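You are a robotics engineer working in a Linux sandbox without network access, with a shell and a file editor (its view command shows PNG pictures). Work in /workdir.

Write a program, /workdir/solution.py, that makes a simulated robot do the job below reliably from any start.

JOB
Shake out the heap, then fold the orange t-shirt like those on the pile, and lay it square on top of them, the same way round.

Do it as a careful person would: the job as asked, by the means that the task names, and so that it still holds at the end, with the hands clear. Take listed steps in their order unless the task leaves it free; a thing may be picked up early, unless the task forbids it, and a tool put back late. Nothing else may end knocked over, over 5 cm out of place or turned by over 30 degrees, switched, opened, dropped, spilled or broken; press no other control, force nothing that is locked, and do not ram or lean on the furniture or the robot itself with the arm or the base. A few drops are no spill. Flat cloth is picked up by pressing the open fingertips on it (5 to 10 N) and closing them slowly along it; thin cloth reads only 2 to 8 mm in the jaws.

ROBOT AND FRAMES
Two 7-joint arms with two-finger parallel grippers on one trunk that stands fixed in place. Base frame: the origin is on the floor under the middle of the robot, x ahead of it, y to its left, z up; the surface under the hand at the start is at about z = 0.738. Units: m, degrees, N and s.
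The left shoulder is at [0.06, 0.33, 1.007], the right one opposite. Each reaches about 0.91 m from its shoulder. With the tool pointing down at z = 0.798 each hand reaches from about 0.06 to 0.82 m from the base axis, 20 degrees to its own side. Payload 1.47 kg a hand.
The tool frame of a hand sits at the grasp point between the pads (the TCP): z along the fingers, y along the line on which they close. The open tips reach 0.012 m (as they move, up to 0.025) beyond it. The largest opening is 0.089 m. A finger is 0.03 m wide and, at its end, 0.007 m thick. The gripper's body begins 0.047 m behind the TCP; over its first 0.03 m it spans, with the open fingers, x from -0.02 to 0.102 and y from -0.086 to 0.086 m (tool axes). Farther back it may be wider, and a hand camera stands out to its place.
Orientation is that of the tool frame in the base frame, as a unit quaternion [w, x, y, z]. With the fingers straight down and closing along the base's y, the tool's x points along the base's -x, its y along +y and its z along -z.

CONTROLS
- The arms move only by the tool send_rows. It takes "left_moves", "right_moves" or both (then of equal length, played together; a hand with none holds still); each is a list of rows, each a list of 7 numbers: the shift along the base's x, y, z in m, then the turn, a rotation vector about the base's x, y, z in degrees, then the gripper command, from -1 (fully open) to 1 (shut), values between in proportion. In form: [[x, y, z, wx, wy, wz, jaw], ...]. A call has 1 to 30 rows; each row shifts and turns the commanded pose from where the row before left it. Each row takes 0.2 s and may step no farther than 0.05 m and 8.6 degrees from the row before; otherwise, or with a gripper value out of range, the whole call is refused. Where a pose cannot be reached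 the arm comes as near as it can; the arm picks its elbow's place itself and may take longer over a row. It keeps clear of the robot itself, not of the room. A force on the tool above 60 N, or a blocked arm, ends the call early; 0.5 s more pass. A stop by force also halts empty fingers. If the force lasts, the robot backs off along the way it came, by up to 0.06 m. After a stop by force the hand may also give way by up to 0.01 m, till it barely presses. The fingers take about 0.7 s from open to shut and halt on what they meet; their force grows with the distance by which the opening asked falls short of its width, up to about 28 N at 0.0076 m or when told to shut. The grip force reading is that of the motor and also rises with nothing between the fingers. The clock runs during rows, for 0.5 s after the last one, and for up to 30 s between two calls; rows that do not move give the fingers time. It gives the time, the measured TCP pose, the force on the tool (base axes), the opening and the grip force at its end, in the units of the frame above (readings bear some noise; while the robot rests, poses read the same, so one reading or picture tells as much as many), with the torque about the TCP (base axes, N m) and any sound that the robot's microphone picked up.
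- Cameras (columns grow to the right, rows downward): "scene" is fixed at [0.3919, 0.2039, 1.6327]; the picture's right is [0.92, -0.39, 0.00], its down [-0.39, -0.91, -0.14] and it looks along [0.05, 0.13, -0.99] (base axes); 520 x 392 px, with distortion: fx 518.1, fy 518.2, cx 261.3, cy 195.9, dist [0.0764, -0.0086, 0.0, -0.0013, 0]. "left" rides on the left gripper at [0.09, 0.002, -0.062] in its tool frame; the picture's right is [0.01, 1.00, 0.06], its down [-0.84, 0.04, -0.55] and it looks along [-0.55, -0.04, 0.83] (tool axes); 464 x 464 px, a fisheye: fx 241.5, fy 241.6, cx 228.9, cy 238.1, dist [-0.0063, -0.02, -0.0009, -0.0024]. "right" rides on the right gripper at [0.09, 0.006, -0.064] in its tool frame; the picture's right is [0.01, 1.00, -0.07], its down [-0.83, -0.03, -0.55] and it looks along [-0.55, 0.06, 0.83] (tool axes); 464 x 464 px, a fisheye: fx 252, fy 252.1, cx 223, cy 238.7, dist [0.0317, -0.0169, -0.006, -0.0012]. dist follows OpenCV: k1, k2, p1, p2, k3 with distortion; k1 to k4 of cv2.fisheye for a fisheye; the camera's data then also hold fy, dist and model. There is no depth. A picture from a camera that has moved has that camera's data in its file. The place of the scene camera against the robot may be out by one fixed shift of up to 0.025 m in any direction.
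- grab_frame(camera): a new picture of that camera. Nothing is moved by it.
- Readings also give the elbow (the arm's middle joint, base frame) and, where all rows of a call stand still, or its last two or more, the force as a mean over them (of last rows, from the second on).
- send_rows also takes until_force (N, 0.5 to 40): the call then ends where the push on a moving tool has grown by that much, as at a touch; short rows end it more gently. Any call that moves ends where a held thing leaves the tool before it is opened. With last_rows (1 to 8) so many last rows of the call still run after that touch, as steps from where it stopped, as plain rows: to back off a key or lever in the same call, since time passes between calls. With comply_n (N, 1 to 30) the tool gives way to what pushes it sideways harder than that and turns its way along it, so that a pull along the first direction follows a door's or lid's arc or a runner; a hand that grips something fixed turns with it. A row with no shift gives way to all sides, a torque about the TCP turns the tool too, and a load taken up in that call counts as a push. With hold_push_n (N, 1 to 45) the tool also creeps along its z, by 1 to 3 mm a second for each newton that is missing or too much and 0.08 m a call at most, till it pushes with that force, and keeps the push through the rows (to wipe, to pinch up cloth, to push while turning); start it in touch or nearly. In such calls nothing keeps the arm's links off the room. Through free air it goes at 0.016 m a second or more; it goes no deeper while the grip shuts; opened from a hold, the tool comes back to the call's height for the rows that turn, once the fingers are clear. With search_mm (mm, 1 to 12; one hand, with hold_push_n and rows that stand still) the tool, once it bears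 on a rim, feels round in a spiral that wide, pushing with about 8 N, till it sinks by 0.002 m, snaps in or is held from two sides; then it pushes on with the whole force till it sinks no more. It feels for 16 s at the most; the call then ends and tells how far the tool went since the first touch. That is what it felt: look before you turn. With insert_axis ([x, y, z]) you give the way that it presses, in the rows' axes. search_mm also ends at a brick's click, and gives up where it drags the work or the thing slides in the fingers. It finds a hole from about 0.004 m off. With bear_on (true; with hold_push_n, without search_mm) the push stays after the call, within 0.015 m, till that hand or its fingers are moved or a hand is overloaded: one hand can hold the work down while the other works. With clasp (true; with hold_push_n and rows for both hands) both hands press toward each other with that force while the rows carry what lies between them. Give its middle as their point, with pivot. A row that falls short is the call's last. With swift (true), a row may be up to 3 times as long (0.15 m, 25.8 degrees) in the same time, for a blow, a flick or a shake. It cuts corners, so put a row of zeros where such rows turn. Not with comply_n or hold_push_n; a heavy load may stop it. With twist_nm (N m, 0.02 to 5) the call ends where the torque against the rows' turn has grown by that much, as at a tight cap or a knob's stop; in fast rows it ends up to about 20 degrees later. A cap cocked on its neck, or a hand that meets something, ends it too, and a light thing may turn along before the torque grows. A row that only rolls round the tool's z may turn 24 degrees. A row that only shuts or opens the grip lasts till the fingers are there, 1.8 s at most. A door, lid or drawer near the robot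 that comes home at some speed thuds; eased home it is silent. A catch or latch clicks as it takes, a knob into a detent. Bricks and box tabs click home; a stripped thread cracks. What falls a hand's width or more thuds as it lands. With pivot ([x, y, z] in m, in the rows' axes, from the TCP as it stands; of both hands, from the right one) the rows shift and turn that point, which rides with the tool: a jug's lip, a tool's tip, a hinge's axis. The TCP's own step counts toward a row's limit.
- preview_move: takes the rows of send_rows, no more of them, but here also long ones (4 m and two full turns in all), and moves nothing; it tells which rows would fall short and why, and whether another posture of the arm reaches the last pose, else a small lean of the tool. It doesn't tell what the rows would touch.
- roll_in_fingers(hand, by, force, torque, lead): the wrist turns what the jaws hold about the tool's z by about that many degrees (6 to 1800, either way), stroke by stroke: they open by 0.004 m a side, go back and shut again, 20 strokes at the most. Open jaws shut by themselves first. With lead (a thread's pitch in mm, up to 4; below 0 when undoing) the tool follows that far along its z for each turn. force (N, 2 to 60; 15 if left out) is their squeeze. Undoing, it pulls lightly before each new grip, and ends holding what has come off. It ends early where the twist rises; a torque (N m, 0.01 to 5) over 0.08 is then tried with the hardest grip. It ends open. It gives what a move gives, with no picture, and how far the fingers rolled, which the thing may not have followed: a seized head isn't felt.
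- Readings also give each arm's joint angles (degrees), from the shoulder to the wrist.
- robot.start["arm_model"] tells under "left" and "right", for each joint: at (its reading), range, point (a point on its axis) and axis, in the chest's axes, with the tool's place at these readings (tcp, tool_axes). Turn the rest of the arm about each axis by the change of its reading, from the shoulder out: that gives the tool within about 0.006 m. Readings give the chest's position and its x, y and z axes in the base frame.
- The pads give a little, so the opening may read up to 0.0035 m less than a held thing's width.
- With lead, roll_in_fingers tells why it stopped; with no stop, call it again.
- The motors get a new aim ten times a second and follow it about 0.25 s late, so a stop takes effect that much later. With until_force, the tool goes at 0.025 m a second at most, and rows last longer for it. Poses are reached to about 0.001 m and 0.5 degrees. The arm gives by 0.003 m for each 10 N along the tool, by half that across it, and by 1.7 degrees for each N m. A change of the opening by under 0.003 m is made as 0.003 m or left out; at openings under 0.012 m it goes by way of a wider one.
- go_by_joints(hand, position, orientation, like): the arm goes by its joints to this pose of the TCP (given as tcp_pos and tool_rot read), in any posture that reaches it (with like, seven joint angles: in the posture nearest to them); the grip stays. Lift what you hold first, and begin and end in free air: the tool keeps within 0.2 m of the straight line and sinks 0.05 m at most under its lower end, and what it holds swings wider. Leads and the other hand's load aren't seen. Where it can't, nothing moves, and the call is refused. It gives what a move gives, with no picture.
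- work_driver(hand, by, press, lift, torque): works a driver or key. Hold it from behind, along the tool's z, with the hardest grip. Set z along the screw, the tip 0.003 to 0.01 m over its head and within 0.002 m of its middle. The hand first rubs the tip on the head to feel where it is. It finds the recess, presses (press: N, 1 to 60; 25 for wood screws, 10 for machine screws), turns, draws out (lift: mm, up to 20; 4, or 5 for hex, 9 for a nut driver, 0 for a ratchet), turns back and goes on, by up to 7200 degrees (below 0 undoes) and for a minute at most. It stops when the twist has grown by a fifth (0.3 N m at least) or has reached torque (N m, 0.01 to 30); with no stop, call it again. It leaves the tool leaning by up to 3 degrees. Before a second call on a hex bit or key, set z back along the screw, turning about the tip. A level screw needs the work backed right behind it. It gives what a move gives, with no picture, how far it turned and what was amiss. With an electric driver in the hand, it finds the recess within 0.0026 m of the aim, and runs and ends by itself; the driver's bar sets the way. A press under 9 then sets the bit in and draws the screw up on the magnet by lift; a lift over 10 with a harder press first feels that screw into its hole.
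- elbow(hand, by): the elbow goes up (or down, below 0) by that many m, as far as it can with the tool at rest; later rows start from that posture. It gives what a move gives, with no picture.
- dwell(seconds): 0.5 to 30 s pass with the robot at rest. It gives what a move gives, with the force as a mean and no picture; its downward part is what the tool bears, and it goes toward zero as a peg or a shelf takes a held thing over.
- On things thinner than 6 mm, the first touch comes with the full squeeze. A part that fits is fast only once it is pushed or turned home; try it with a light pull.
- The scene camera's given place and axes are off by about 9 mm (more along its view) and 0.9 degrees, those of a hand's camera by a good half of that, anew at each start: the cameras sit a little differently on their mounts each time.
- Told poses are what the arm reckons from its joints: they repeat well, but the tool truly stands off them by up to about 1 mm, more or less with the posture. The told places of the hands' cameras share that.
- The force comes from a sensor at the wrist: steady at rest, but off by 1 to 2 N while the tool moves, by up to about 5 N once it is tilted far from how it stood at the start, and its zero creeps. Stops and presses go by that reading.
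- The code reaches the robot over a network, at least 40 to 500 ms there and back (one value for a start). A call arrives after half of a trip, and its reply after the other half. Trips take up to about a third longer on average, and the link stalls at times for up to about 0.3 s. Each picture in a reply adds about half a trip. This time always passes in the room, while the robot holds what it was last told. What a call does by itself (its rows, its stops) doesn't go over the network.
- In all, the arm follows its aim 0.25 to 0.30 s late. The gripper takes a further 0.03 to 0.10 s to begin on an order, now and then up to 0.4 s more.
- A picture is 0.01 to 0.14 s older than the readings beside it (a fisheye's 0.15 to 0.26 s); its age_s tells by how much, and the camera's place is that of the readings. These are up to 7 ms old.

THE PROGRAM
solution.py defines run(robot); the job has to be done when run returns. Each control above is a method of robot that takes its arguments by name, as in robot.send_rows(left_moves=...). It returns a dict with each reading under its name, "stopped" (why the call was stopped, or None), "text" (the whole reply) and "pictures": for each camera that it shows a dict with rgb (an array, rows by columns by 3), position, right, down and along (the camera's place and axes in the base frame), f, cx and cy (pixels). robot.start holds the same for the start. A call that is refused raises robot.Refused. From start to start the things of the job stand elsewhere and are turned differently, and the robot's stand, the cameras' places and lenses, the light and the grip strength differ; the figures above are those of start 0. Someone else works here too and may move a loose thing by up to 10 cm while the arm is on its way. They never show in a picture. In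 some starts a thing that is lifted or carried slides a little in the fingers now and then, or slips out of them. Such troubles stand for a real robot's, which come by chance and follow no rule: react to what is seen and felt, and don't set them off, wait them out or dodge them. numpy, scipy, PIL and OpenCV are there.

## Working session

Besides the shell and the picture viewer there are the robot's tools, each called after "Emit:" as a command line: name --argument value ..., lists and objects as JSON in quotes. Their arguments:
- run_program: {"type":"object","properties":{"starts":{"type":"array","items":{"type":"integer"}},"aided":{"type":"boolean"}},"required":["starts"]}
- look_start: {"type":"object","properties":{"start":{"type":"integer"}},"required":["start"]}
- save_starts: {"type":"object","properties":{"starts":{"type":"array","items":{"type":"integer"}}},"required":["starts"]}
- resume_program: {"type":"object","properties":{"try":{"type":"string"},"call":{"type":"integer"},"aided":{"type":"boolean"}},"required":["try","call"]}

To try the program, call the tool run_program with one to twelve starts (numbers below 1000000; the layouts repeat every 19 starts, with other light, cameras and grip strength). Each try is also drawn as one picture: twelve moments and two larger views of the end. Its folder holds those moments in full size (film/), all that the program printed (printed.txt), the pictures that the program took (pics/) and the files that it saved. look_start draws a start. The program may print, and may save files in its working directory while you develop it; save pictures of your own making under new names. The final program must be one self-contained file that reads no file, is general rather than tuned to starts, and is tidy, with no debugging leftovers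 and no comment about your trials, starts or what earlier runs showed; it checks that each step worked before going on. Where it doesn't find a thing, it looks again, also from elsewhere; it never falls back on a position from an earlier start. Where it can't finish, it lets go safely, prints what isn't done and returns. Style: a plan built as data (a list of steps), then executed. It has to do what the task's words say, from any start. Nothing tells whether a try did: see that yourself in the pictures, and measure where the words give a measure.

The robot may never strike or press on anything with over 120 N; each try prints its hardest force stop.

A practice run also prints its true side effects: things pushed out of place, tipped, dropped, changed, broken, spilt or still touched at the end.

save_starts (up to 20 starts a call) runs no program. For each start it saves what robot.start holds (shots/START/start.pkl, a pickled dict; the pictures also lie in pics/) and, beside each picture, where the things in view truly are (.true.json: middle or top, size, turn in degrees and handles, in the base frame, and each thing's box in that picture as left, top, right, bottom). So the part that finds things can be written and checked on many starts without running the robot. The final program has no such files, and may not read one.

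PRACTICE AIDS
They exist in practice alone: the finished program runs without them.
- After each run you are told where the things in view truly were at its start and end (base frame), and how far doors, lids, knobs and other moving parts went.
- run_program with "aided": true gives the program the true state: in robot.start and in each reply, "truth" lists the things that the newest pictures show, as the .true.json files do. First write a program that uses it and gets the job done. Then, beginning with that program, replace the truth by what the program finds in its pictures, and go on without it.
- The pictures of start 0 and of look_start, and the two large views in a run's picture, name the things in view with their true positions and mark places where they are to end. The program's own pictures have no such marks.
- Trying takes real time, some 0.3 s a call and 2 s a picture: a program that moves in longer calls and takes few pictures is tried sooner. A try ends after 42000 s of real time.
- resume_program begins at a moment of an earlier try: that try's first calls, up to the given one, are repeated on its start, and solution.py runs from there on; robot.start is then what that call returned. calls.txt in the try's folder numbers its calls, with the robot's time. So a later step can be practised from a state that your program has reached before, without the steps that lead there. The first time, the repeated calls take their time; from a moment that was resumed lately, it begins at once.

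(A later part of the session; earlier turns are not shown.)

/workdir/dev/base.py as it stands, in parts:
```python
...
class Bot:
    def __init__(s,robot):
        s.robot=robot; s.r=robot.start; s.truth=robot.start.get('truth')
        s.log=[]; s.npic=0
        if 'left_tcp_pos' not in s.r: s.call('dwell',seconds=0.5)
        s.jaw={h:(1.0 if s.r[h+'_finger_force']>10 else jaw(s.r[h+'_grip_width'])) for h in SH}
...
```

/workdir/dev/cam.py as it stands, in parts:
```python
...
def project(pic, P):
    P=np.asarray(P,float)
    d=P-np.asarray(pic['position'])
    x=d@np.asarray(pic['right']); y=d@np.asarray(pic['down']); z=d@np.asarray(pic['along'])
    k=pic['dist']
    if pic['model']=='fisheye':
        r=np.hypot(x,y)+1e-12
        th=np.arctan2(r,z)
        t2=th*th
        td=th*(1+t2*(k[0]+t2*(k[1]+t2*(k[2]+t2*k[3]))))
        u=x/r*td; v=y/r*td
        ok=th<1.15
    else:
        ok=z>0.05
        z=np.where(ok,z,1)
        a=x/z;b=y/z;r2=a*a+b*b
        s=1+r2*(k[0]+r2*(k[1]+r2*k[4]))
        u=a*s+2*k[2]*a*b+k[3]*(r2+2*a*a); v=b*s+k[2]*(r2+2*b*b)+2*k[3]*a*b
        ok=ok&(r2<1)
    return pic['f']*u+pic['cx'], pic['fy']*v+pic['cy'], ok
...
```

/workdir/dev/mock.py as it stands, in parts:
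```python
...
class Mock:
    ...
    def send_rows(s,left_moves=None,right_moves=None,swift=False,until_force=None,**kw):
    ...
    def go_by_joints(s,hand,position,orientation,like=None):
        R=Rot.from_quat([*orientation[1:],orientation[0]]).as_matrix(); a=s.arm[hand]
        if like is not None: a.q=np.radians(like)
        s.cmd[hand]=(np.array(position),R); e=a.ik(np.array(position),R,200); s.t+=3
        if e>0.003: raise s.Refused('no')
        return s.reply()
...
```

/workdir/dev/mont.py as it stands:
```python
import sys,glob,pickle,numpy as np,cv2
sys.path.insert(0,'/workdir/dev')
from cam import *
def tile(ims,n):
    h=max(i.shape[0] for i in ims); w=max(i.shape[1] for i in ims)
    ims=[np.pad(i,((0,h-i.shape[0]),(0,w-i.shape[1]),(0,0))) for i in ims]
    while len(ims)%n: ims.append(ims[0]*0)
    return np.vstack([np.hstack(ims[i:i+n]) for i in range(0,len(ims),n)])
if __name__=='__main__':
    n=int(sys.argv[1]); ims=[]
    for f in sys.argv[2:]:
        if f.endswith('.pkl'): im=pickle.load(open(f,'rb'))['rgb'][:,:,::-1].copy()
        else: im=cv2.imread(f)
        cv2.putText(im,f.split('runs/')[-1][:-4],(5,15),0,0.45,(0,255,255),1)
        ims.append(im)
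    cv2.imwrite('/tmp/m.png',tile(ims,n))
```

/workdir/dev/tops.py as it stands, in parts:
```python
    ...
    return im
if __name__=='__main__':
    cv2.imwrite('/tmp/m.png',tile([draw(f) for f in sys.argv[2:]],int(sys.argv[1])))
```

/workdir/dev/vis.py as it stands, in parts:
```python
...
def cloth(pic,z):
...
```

View /tmp/m.png

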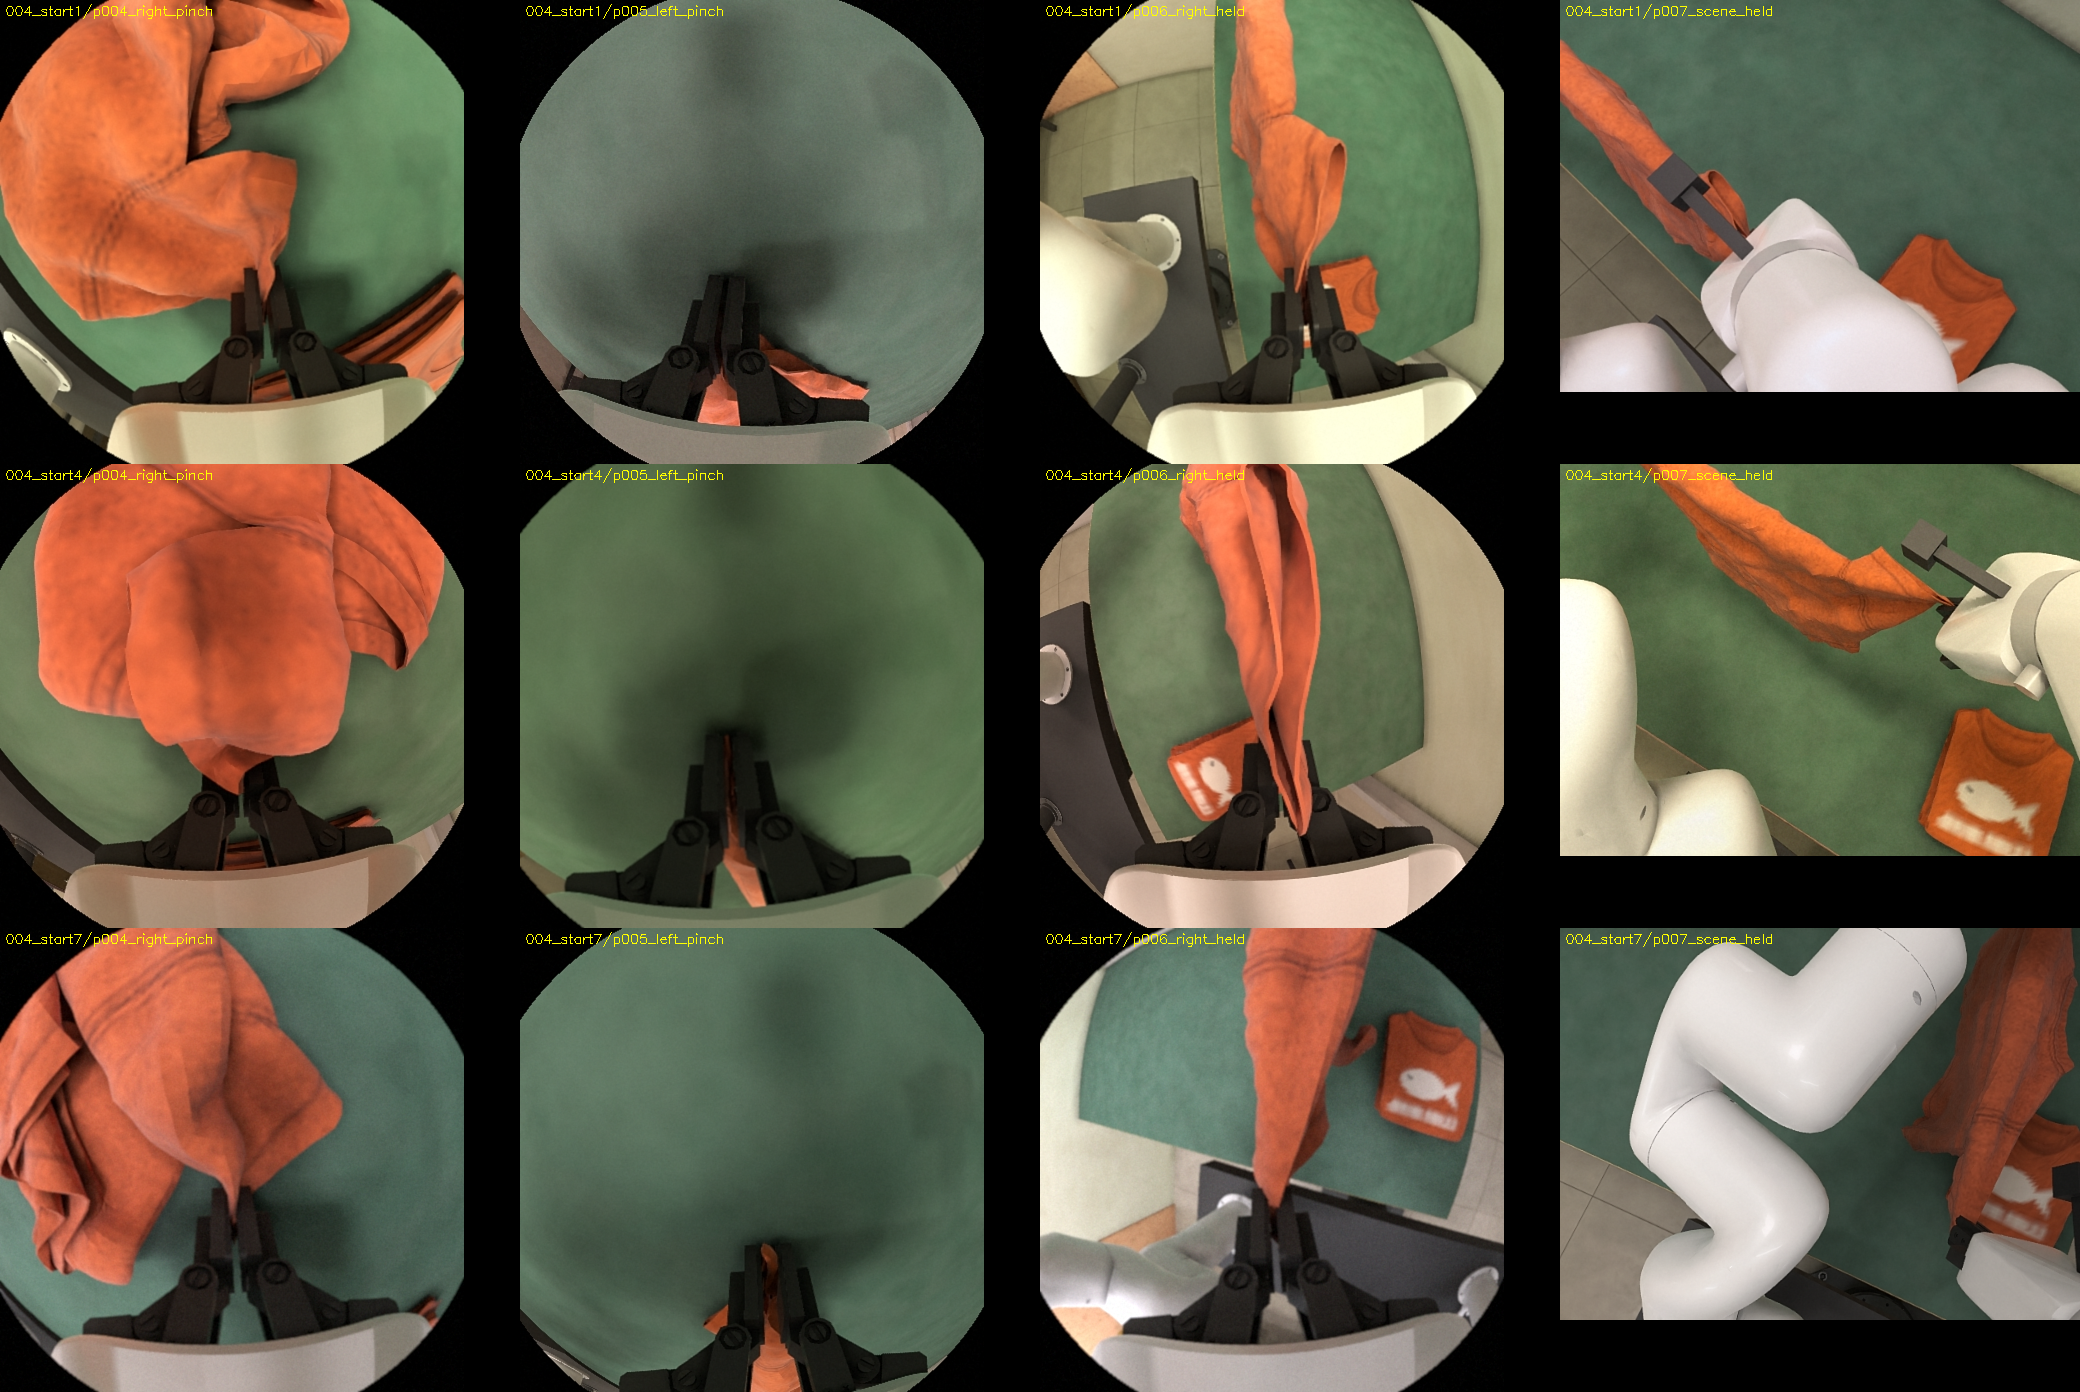

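```bash
cd /workdir && python3 - <<'EOF'
import sys; sys.path.insert(0,'/workdir/dev')
from cam import *
from mont import tile
def local(p,o,ax,z,x0,x1,y0,y1,res=0.001):
    ax=np.array(ax)/np.linalg.norm(ax); rt=np.array([ax[1],-ax[0]])
    V,U=np.meshgrid(np.arange(y1,y0,-res),np.arange(x0,x1,res),indexing='ij')
    Pn=np.array(o)+U[...,None]*rt+V[...,None]*ax
    u,v,ok=project(p,np.concatenate([Pn,np.full(U.shape+(1,),z)],-1))
    im=cv2.remap(p['rgb'],u.astype(np.float32),v.astype(np.float32),cv2.INTER_CUBIC)[:,:,::-1].copy()
    for x in np.arange(-0.3,0.31,0.05):
        for y in np.arange(-0.5,0.2,0.05):
            cv2.circle(im,(int(round((x-x0)/res)),int(round((y1-y)/res))),2 if abs(x)<.01 or abs(y)<.01 else 1,(255,255,255),-1)
    return im
ims=[]
for s,z in((4,0.743),(5,0.744),(1,0.754)):
    p=pickle.load(open(f'/workdir/runs/004_start{s}/p008_left_top3.pkl','rb'))
    t=[t for t in p['truth'] if t['name']=='orange t-shirt'][0]
    c=np.array(t['own_corners'])[:,:2]; n=np.array(t['neck'][:2])
    d=c[2]-c[3]; ax=np.array([-d[1],d[0]]); ax*=np.sign(ax@(n-c[:2].mean(0))); ax/=np.linalg.norm(ax)
    print((c-n)@np.array([[ax[1],-ax[0]],ax]).T, np.linalg.norm(c[0]-c[1]))
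    ims.append(local(p,n,ax,z,-0.3,0.3,-0.48,0.06))
for s in (5,11,17):
    d=pickle.load(open(f'/workdir/shots/{s}/start.pkl','rb'))
    t=json.load(open(f'/workdir/shots/{s}/pics/000_scene.true.json'))['things'][1]
    c=np.array(t['corners'])[:,:2]; i=np.argsort(c[:,0]); ax=c[i[2:]].mean(0)-c[i[:2]].mean(0)
    ims.append(local(d['pictures']['right'],t['centre'][:2],ax,t['top_z']-0.003,-0.15,0.15,-0.135,0.135,0.0005))
cv2.imwrite('/tmp/m.png',tile(ims,3))
EOF
```

```text
[[-0.17540885 -0.42020202]
 [-0.10764311 -0.12858445]
 [ 0.24432049 -0.09331934]
 [-0.24437778 -0.09331934]] 0.2993877084985287
[[-0.10260458 -0.13886792]
 [-0.18432494 -0.37813928]
 [-0.21746221 -0.10994174]
 [ 0.23230328 -0.10994174]] 0.2528418478021389
[[-0.19739539 -0.37521602]
 [-0.11346431 -0.12611047]
 [ 0.22702991 -0.10711872]
 [-0.21721552 -0.10711872]] 0.26286498435508676
```

View /tmp/m.png

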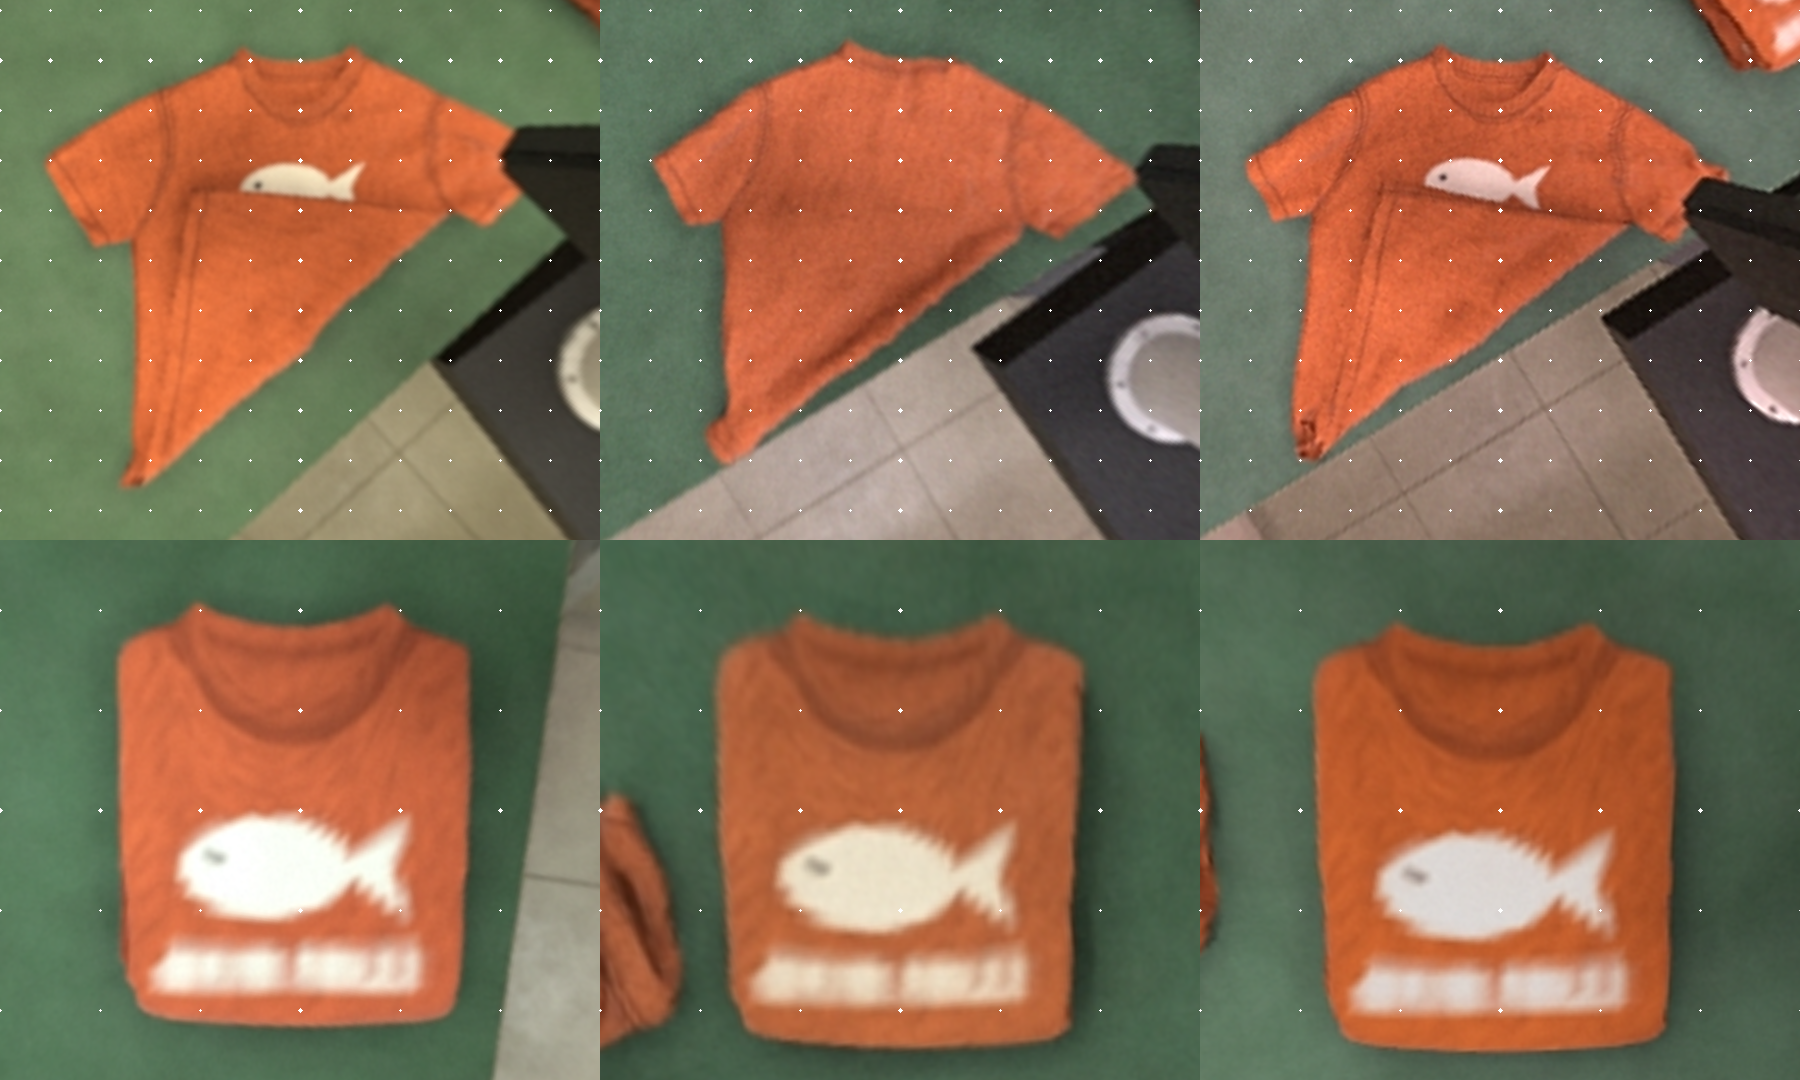

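```bash
cd /workdir && cat > dev/chain.py <<'EOF'
import numpy as np
def sim(rows,x0,h0,L,om,drag,damp,N=12,dt=0.004):
    B,R,_=rows.shape; l=L/N
    way=np.concatenate([np.zeros((B,1,2)),np.cumsum(rows,1)],1)+np.stack([x0,h0],-1)[:,None]
    p=np.repeat(way[:,:1],N+1,1); p[:,:,1]-=l*np.arange(N+1); v=np.zeros_like(p)
    h=way[:,0].copy(); hv=np.zeros_like(h); minx=np.full(B,9.)
    for k in range(int((R*0.2+0.8)/dt)):
        t=min(k*dt/0.2,R-1e-6); i=int(t); aim=way[:,i]+(way[:,i+1]-way[:,i])*(t-i)
        hv+=dt*(om*om*(aim-h)-2*om*hv); h=h+dt*hv
        tg=np.gradient(p,axis=1); tg/=np.linalg.norm(tg,axis=2,keepdims=True)+1e-9
        vn=v-tg*(v*tg).sum(2,keepdims=True)
        v=v-dt*(drag*vn*np.linalg.norm(vn,axis=2,keepdims=True)+damp*v); v[:,:,1]-=9.81*dt
        q=p+dt*v
        for it in range(6):
            for s in (0,1):
                q[:,0]=h
                a=q[:,s:-1:2]; b=q[:,s+1::2]; d=b-a; n=np.linalg.norm(d,axis=2,keepdims=True); c=0.5*d*(1-l/n); a+=c; b-=c
        q[:,0]=h
        pen=np.maximum(-q[:,:,1],0); q[:,:,1]+=pen; dx=q[:,:,0]-p[:,:,0]; q[:,:,0]-=np.clip(dx,-0.6*pen,0.6*pen)
        v=(q-p)/dt; p=q; minx=np.minimum(minx,p[:,:,0].min(1))
    return p,way,minx
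if __name__=='__main__':
    rng=np.random.default_rng(0)
    for R in (6,8):
        mu=np.zeros((R+1,2)); mu[:,0]=0.42; mu[:,1]=np.r_[[0.45]*(R-2),0.33,0.19,0.06]; sd=np.ones_like(mu)*[0.12,0.05]
        for g in range(14):
            w=mu+sd*rng.standard_normal((400,R+1,2)); w[0]=mu
            w[:,:,0]=np.clip(w[:,:,0],0.28,0.53); w[:,:,1]=np.clip(w[:,:,1],0.04,0.47); w[:,0,1]=np.maximum(w[:,0,1],0.39); w[:,-1]=[0.33,0.04]
            for _ in range(30):
                d=np.diff(w,axis=1); n=np.linalg.norm(d,axis=2,keepdims=True); c=0.5*d*np.maximum(1-0.143/(n+1e-9),0); w[:,:-1]+=c; w[:,1:-1]-=c[:,:-1]
            rows=np.diff(w,axis=1); sc=0; tips=[]
            for om,dr,da in ((8,1.5,0.3),(16,3,1.0)):
                p,_,mx=sim(rows,w[:,0,0],w[:,0,1],0.36,om,dr,da); tips.append(p[:,-1,0]); sc=sc+p[:,-1,0]-np.maximum(0.15-mx,0)
            sc-=5*np.maximum(np.linalg.norm(rows,axis=2).max(1)-0.147,0)
            e=np.argsort(-sc)[:30]; mu=w[e].mean(0); sd=w[e].std(0)*1.1+0.003
        print(R,np.round(w[e[0]],2).tolist(),[round(t[e[0]],3) for t in tips])
EOF
time python3 dev/chain.py
```

```text
6 [[0.28, 0.39], [0.42, 0.38], [0.53, 0.3], [0.53, 0.41], [0.49, 0.27], [0.42, 0.15], [0.33, 0.04]] [np.float64(0.658), np.float64(0.675)]
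8 [[0.44, 0.39], [0.31, 0.34], [0.3, 0.46], [0.42, 0.39], [0.53, 0.33], [0.52, 0.4], [0.5, 0.26], [0.44, 0.13], [0.33, 0.04]] [np.float64(0.683), np.float64(0.682)]
real	0m51.965s
user	0m51.868s
sys	0m0.036s
```

```bash
mkdir -p /workdir/dev/parts && cd /workdir && cat > dev/parts/a_geom.py <<'EOF'
"""Shake out a crumpled t-shirt, fold it like those on the pile and lay it on top of them."""
import cv2
import numpy as np
from scipy import ndimage as ndi
from scipy.optimize import least_squares
from scipy.spatial.transform import Rotation

HANDS = ("left", "right")
SHOULDER = {"left": np.array([0.06, 0.33, 1.007]), "right": np.array([0.06, -0.33, 1.007])}
WRIST_BACK, WRIST_SIDE = 0.247, 0.076   # from the TCP to the wrist, along and across the tool
EASY_REACH, FULL_REACH = 0.612, 0.638   # from the shoulder to the wrist
OPEN = 0.089
TIP = 0.0245                            # nearly shut fingertips, beyond the TCP
FINGER = 0.015                          # half a finger's width


class Trouble(Exception):
    """A step did not give what it should."""


# ---------------------------------------------------------------- geometry

def norm(v):
    return np.linalg.norm(v, axis=-1)


def unit(v):
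    v = np.asarray(v, float)
    return v / (norm(v)[..., None] + 1e-12)


def heading(v):
    v = np.asarray(v)
    return np.degrees(np.arctan2(v[..., 1], v[..., 0]))


def toward(degrees):
    return np.stack([np.cos(np.radians(degrees)), np.sin(np.radians(degrees))], -1)


def wrap(degrees, period=360):
    return (degrees + period / 2) % period - period / 2


def turned(points, degrees):
    c, s = toward(degrees)
    return np.asarray(points) @ np.array([[c, s], [-s, c]])


def at(xy, z):
    return np.array([xy[0], xy[1], z], float)


def azimuth(hand, point):
    return float(heading(np.asarray(point)[:2] - SHOULDER[hand][:2]))


def finger_axis(tilt):
    """Where the fingers point when they lean from straight down by the vector tilt (degrees)."""
    lean = np.radians(norm(tilt))[..., None]
    return np.concatenate([unit(tilt) * np.sin(lean), -np.cos(lean)], -1)


def tool_turn(yaw, tilt):
    """The tool's orientation with its camera side toward yaw and its fingers leaning by tilt."""
    c, s = toward(yaw)
    upright = Rotation.from_matrix([[c, s, 0], [s, -c, 0], [0, 0, -1]])
    return Rotation.from_rotvec(np.radians([tilt[1], -tilt[0], 0])) * upright


def wrist_distance(hand, point, tilt):
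    axis = finger_axis(np.asarray(tilt, float))
    flange = point - WRIST_BACK * axis - SHOULDER[hand]
    return norm(flange - WRIST_SIDE * unit(flange - axis * (flange * axis).sum(-1, keepdims=True)))


def tool_pose(hand, stance):
    """Pose for a stance (x, y, z, yaw, tilt x, tilt y), leaning outward as far as the reach needs."""
    point, outward = np.array(stance[:3]), azimuth(hand, stance)
    leans = np.arange(0, 80, 0.5)
    tilts = stance[4:] + leans[:, None] * toward(outward)
    reach = wrist_distance(hand, point, tilts)
    best = np.argmin(np.maximum(reach - EASY_REACH, 0) ** 2 + 4e-5 * leans)
    point[:2] -= max(reach[best] - FULL_REACH, 0) * toward(outward)
    return point, tool_turn(outward + np.clip(stance[3] - outward, -160, 160), tilts[best])


def way(to=None, by=None, yaw=None, tilt=None, gap=None, rows=1):
    """A waypoint of one hand; whatever is left out stays as it is."""
    return dict(to=to, by=by, yaw=yaw, tilt=tilt, gap=gap, rows=rows)


# ---------------------------------------------------------------- arms

class Arms:
    """Turns waypoints into rows and keeps track of what each hand was told."""

    def __init__(self, robot):
        self.robot = robot
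        self.reading = robot.start
        self.gap = {hand: OPEN for hand in HANDS}
        self.told, self.stance = {}, {}
        for hand in HANDS:
            self.adopt(hand)

    def place(self, hand):
        return np.array(self.reading[hand + "_tcp_pos"])

    def turn(self, hand):
        return Rotation.from_quat(np.roll(self.reading[hand + "_tool_rot"], -1))

    def width(self, hand):
        return self.reading[hand + "_grip_width"]

    def adopt(self, hand):
        """Take the measured pose as the commanded one."""
        point, turn = self.place(hand), self.turn(hand)
        side, _, axis = turn.as_matrix().T
        tilt = unit(axis[:2]) * np.degrees(np.arccos(np.clip(-axis[2], -1, 1)))
        yaw = heading(Rotation.from_rotvec(np.radians([-tilt[1], tilt[0], 0])).apply(side))
        outward = azimuth(hand, point)
        self.told[hand] = point, turn
        self.stance[hand] = np.r_[point, outward + wrap(yaw - outward), tilt]

    def aim(self, hand, point):
        stance = self.stance[hand].copy()
        for key, part in (("to", slice(0, 3)), ("yaw", 3), ("tilt", slice(4, 6))):
            if point[key] is not None:
                stance[part] = point[key]
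        if point["by"] is not None:
            stance[:3] += point["by"]
        return stance

    def rows_to(self, hand, goal, count):
        start = self.stance[hand]
        poses = [self.told[hand]] + [tool_pose(hand, start + (goal - start) * (i + 1) / count) for i in range(count)]
        jaw = np.clip(1 - 2 * self.gap[hand] / OPEN, -1, 1)
        return np.array([[*(b[0] - a[0]), *np.degrees((b[1] * a[1].inv()).as_rotvec()), jaw]
                         for a, b in zip(poses, poses[1:])])

    def go(self, ways, **options):
        """Lead the hands through their waypoints together; tells why the move was stopped, if it was."""
        longest, widest = (0.147, 25.0) if options.get("swift") else (0.049, 8.4)
        rows = {hand: [] for hand in ways}
        for points in zip(*ways.values()):
            goals = {hand: self.aim(hand, point) for hand, point in zip(ways, points)}
            self.gap.update({hand: point["gap"] for hand, point in zip(ways, points) if point["gap"] is not None})
            count = max(point["rows"] for point in points)
            while True:
                legs = {hand: self.rows_to(hand, goal, count) for hand, goal in goals.items()}
                excess = max(max(norm(leg[:, :3]).max() / longest, norm(leg[:, 3:6]).max() / widest)
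                             for leg in legs.values())
                if excess <= 1 or count > 120:
                    break
                count = max(count + 1, int(0.9 * count * excess))
            for hand, goal in goals.items():
                rows[hand] += legs[hand].tolist()
                self.stance[hand], self.told[hand] = goal, tool_pose(hand, goal)
        for first in range(0, max(map(len, rows.values())), 30):
            moves = {hand + "_moves": rows[hand][first:first + 30] for hand in ways}
            self.reading = self.robot.send_rows(**moves, **options)
            stopped = self.reading["stopped"]
            if stopped:
                break
        for hand in ways:
            if stopped or "out of reach" in self.reading["text"] or "hold_push_n" in options:
                self.adopt(hand)
            elif not options.get("swift"):
                self.told[hand] = self.place(hand), self.turn(hand)
        return stopped

    def straighten(self, hand, point):
        """Go to a waypoint by the joints, with the elbow up and the wrist in the middle of its range."""
        stance = self.aim(hand, point)
        place, turn = tool_pose(hand, stance)
        sign, outward = (1 if hand == "right" else -1), azimuth(hand, place)
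        self.reading = self.robot.go_by_joints(
            hand=hand, position=place.tolist(), orientation=np.roll(turn.as_quat(), 1).tolist(),
            like=[sign * outward, 0, 0, 90, 0, 70, sign * (outward - float(stance[3]))])
        self.adopt(hand)


EOF
cat > dev/parts/b_see.py <<'EOF'
# ---------------------------------------------------------------- pictures as maps of the table

CELL = 0.002
MAP_X, MAP_Y = 1.1, 1.3                 # the map's far left corner
GRID = np.stack(np.meshgrid(MAP_X - CELL * np.arange(520), MAP_Y - CELL * np.arange(820), indexing="ij"), -1)


def cells(points):
    """Column and row in the map of places on the table."""
    points = np.asarray(points, float)
    return np.stack([MAP_Y - points[..., 1], MAP_X - points[..., 0]], -1) / CELL


def places(columns_rows):
    return np.array([MAP_X, MAP_Y]) - CELL * np.asarray(columns_rows, float)[..., ::-1]


def sample(field, points):
    return ndi.map_coordinates(field, np.moveaxis(cells(np.atleast_2d(points))[..., ::-1], -1, 0), order=1, mode="nearest")


def filled(polygon):
    mask = np.zeros(GRID.shape[:2], np.uint8)
    return cv2.fillPoly(mask, [np.round(16 * cells(polygon)).astype(np.int32)], 1, shift=4) > 0


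def distance_field(mask):
    """Distance to a mask's edge, below zero inside it."""
    inside, outside = (cv2.distanceTransform(m.astype(np.uint8), cv2.DIST_L2, cv2.DIST_MASK_PRECISE) for m in (mask, ~mask))
    return np.where(mask, 0.5 - inside, outside - 0.5) * CELL


def outline(mask):
    contours = cv2.findContours(mask.astype(np.uint8), cv2.RETR_EXTERNAL, cv2.CHAIN_APPROX_NONE)[0]
    return places(max(contours, key=len)[:, 0])


def middle(mask):
    return GRID[mask].mean(0)


def area(mask):
    return np.count_nonzero(mask) * CELL ** 2


def patches(mask, least):
    """The connected parts of a mask with at least that area, the largest first."""
    _, labels, stats, _ = cv2.connectedComponentsWithStats(mask.astype(np.uint8), connectivity=4)
    sizes = stats[1:, cv2.CC_STAT_AREA] * CELL ** 2
    return [labels == i + 1 for i in np.argsort(-sizes) if sizes[i] >= least]


def morphed(mask, operation, radius):
    disc = cv2.getStructuringElement(cv2.MORPH_ELLIPSE, (2 * round(radius / CELL) + 1,) * 2)
    return cv2.morphologyEx(mask.astype(np.uint8), operation, disc) > 0


class Shot:
    """A hand camera's picture, with the camera's place corrected for how it sits on its bracket."""

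    def __init__(self, picture, tool_place, tool_rotation, mount):
        self.picture = picture
        self.told_axes = np.array([picture["right"], picture["down"], picture["along"]])
        self.remount(mount)
        tips = tool_place + tool_rotation.apply([[0.022, y, 0.024] for y in (-0.055, 0, 0.055)])
        self.last_row = self.pixels(tips)[0][:, 1].min()

    def remount(self, mount):
        self.place = self.picture["position"] + mount[:3] @ self.told_axes
        self.axes = Rotation.from_rotvec(mount[3:]).as_matrix() @ self.told_axes

    def pixels(self, points):
        """Where points show in the fisheye picture, and their angles from its axis."""
        lens, seen = self.picture, (points - self.place) @ self.axes.T
        angle = np.arctan2(norm(seen[..., :2]), seen[..., 2])
        bent = angle * np.polyval([*lens["dist"][::-1], 1], angle ** 2)
        return unit(seen[..., :2]) * bent[..., None] * [lens["f"], lens["fy"]] + [lens["cx"], lens["cy"]], angle


class Map:
    """A shot laid out on the level plane at height z, sorted into table, cloth and print."""

    def __init__(self, shot, z):
        self.shot, self.z = shot, z
        rgb = shot.picture["rgb"]
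        pixels, angle = shot.pixels(np.dstack([GRID, np.full(GRID.shape[:2], z)]))
        self.seen = (angle < 1.05) & (pixels > 1).all(-1) & (pixels < [rgb.shape[1] - 2, shot.last_row]).all(-1)
        smooth = cv2.GaussianBlur(rgb.astype(np.float32), (0, 0), 0.6)
        self.colour = cv2.remap(smooth, pixels.astype(np.float32), None, cv2.INTER_LINEAR) + 4
        red, green, blue = np.moveaxis(self.colour, -1, 0)
        redness = np.log(red / green)
        central = self.seen & (np.abs(GRID - [0.6, 0.45]) < [0.26, 0.5]).all(-1) & (redness < 0.15) & (green > 25)
        if area(central) < 0.003:
            raise Trouble("the table does not show in the picture")
        ground = np.median(self.colour[central], 0)
        redness -= np.log(ground[0] / ground[1])
        self.bare = morphed(self.seen & (redness < 0.18) & (green < 1.6 * ground[1]), cv2.MORPH_OPEN, 0.006)
        self.orange = morphed(self.seen & (redness > 0.6), cv2.MORPH_OPEN, 0.002)
        dye = np.median(self.colour[self.orange], 0) if self.orange.any() else ground
        self.white = self.seen & (red > 1.6 * ground[0]) & (red > 0.75 * dye[0]) & (blue > 0.5 * (dye[2] + dye[0]))


def corner_grip(mask, tip, inset=0.018):
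    """A place just inside a corner of the cloth, and the heading from there into the cloth."""
    inward = unit(middle(mask & (norm(GRID - tip) < 0.04)) - tip)
    return tip + inset * inward, float(heading(inward))


def nearest(points, point):
    return points[np.argmin(norm(points - point))]


def farthest(points, point):
    return points[np.argmax(norm(points - point))]


def resampled(polygon, step):
    ring = np.vstack([polygon, polygon[:1]])
    run_length = np.r_[0, np.cumsum(norm(np.diff(ring, axis=0)))]
    marks = np.arange(0, run_length[-1], step)
    return np.stack([np.interp(marks, run_length, ring[:, k]) for k in (0, 1)], -1)


def whole(half):
    """A symmetric outline from its right half."""
    half = np.array(half, float)
    return np.vstack([half, half[-2:0:-1] * [-1, 1]])


# ---------------------------------------------------------------- the shirt's cut
# Shirt coordinates: across the shirt to the right, and along it toward the collar, from the back of the neck.

CUT = whole([(0, 0), (0.03, 0.001), (0.056, 0.012), (0.068, 0), (0.138, -0.036), (0.245, -0.102),
             (0.196, -0.176), (0.152, -0.163), (0.152, -0.402), (0, -0.402)])
CUT_EDGE = resampled(CUT, 0.012)
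CUT_ORIGIN = np.array([0.55, 0.7])      # where the cut is drawn in the map
CUT_FIELD = distance_field(filled(CUT + CUT_ORIGIN))
CUT_MIDDLE = middle(CUT_FIELD < 0) - CUT_ORIGIN
CUT_AREA = area(CUT_FIELD < 0)
PRINT = np.array([(u, v) for u in np.arange(-0.07, 0.071, 0.005) for v in np.arange(-0.19, -0.085, 0.005)])
NO_CREASE = 0.4


def cut_distance(points):
    return sample(CUT_FIELD, points + CUT_ORIGIN)


def rings(mask):
    """A mask sampled on rings about its middle."""
    radii = np.arange(0.005, 0.33, 0.01)[:, None, None]
    return sample(mask.astype(np.float32), middle(mask) + radii * toward(np.arange(0, 360, 4))), radii[..., 0]


class Lie:
    """How the shirt lies: its cut, doubled over along at most one crease, a little stretched, turned and shifted."""

    shapes = []

    def __init__(self, values):
        self.values = values
        self.shift, self.angle = values[:2], np.degrees(values[2])
        self.normal, self.offset = toward(np.degrees(values[3])), values[4]
        self.matrix = turned(np.eye(2) + [[values[5], values[7]], [values[7], values[6]]], self.angle)

    def beyond(self, points):
        return (points - CUT_MIDDLE) @ self.normal - self.offset

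    def mirrored(self, points):
        return points - 2 * self.beyond(points)[..., None] * self.normal

    def on_table(self, points):
        points = np.asarray(points, float)
        doubled = points - 2 * np.maximum(self.beyond(points), 0)[..., None] * self.normal
        return (doubled - CUT_MIDDLE) @ self.matrix + self.shift

    def in_shirt(self, points):
        return (points - self.shift) @ np.linalg.inv(self.matrix) + CUT_MIDDLE

    def distance(self, points):
        own = self.in_shirt(points)
        return np.maximum(np.minimum(cut_distance(own), cut_distance(self.mirrored(own))), self.beyond(own))

    def misfit(self, edge, field):
        return np.r_[self.distance(edge), np.maximum(sample(field, self.on_table(CUT_EDGE)), 0), 0.5 * self.values[5:]]

    def lies_single(self, point):
        """Whether no other part of the shirt lies over or under this place of it."""
        return cut_distance(self.mirrored(np.asarray(point)))[0] > 0.025

    @classmethod
    def catalogue(cls):
        if not cls.shapes:
            creases = [(a, d) for a in np.radians(np.arange(0, 360, 10)) for d in np.arange(0, 0.2, 0.025)]
            for crease in creases + [(0, NO_CREASE)]:
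                lie = cls(np.r_[0.55, 0.5, 0, crease, 0, 0, 0])
                mask = filled(CUT - CUT_MIDDLE + lie.shift) | filled(lie.mirrored(CUT) - CUT_MIDDLE + lie.shift)
                side = np.array([(0, -1), (0, 1), (-1, 1), (-1, -1)]) + [crease[1], 0]
                mask &= filled(lie.shift + turned(side, np.degrees(crease[0])))
                shape, radii = rings(mask)
                cls.shapes.append((crease, middle(mask) - lie.shift, np.fft.rfft(shape * radii).conj(), (shape * radii).sum()))
        return cls.shapes

    @classmethod
    def fitted(cls, mask):
        """The lie that explains a mask best; its error is the root mean square misfit of the edge."""
        shape, radii = rings(mask)
        spectrum, centre, guesses = np.fft.rfft(shape), middle(mask), []
        for crease, off_centre, known, size in cls.catalogue():
            overlap = np.fft.irfft((spectrum * known).sum(0))
            angle = 4 * np.argmax(overlap)
            score = overlap.max() / (size + (shape * radii).sum() - overlap.max())
            guesses.append((score, np.r_[centre - turned(off_centre, angle), np.radians(angle), crease, 0, 0, 0]))
        edge, field, fits = resampled(outline(mask), 0.008), distance_field(mask), []
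        for _, guess in sorted(guesses, key=lambda g: -g[0])[:14] + guesses[-1:]:
            found = least_squares(lambda v: cls(v).misfit(edge, field), guess, loss="soft_l1", f_scale=0.008,
                                  x_scale=[1, 1, 5, 5, 1, 5, 5, 5], max_nfev=25)
            lie = cls(found.x)
            lie.error = np.sqrt(np.sum(found.fun ** 2) / len(edge))
            fits.append(lie)
        return min(fits, key=lambda lie: lie.error)


EOF
cat > dev/t_fit.py <<'EOF'
import sys,glob,pickle,time
sys.path.insert(0,'/workdir/dev')
exec(open('/workdir/dev/parts/a_geom.py').read()+open('/workdir/dev/parts/b_see.py').read())
from mont import tile
ims=[]
for f in sorted(glob.glob('/workdir/runs/004*/*top3.pkl'))+sorted(glob.glob('/workdir/runs/004*/*top4.pkl'))[1:2]+sorted(glob.glob('/workdir/runs/004*/*top2.pkl'))[:7]:
    p=pickle.load(open(f,'rb')); r=p['read']
    s=Shot(p,np.array(r['left_tcp_pos']),Rotation.from_quat(np.roll(r['left_tool_rot'],-1)),np.zeros(6)); s.last_row+=35
    t0=time.time(); m=Map(s,0.748); t1=time.time()
    cl=ndi.binary_fill_holes(m.orange&(GRID[...,0]>0.21))
    t=[t for t in p['truth'] if t['name']=='orange t-shirt'][0]
    k=min(patches(cl,0.004),key=lambda k:norm(middle(k)-t['centre'][:2]))
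    lie=Lie.fitted(k); t2=time.time()
    im=np.clip(m.colour,0,255).astype(np.uint8)[:,:,::-1].copy()
    cv2.polylines(im,[cells(lie.on_table(CUT_EDGE)).astype(np.int32)],True,(255,255,0),1)
    for c in t['own_corners']+[t['neck']]: cv2.circle(im,tuple(int(v) for v in cells(c[:2])),3,(0,255,255),-1)
    im=im[150:470,200:580].copy()
    cv2.putText(im,'%s e%.1f a%.2f'%(f[18:25],lie.error*1000,area(k)/CUT_AREA),(5,15),0,0.5,(0,255,255),1); ims.append(im)
print(t1-t0,t2-t1,CUT_AREA,CUT_MIDDLE)
cv2.imwrite('/tmp/m.png',tile(ims,5))
EOF
python3 dev/t_fit.py
```

```text
0.06912946701049805 0.3733992576599121 0.13547599999999999 [-0.00024187 -0.19586849]
```

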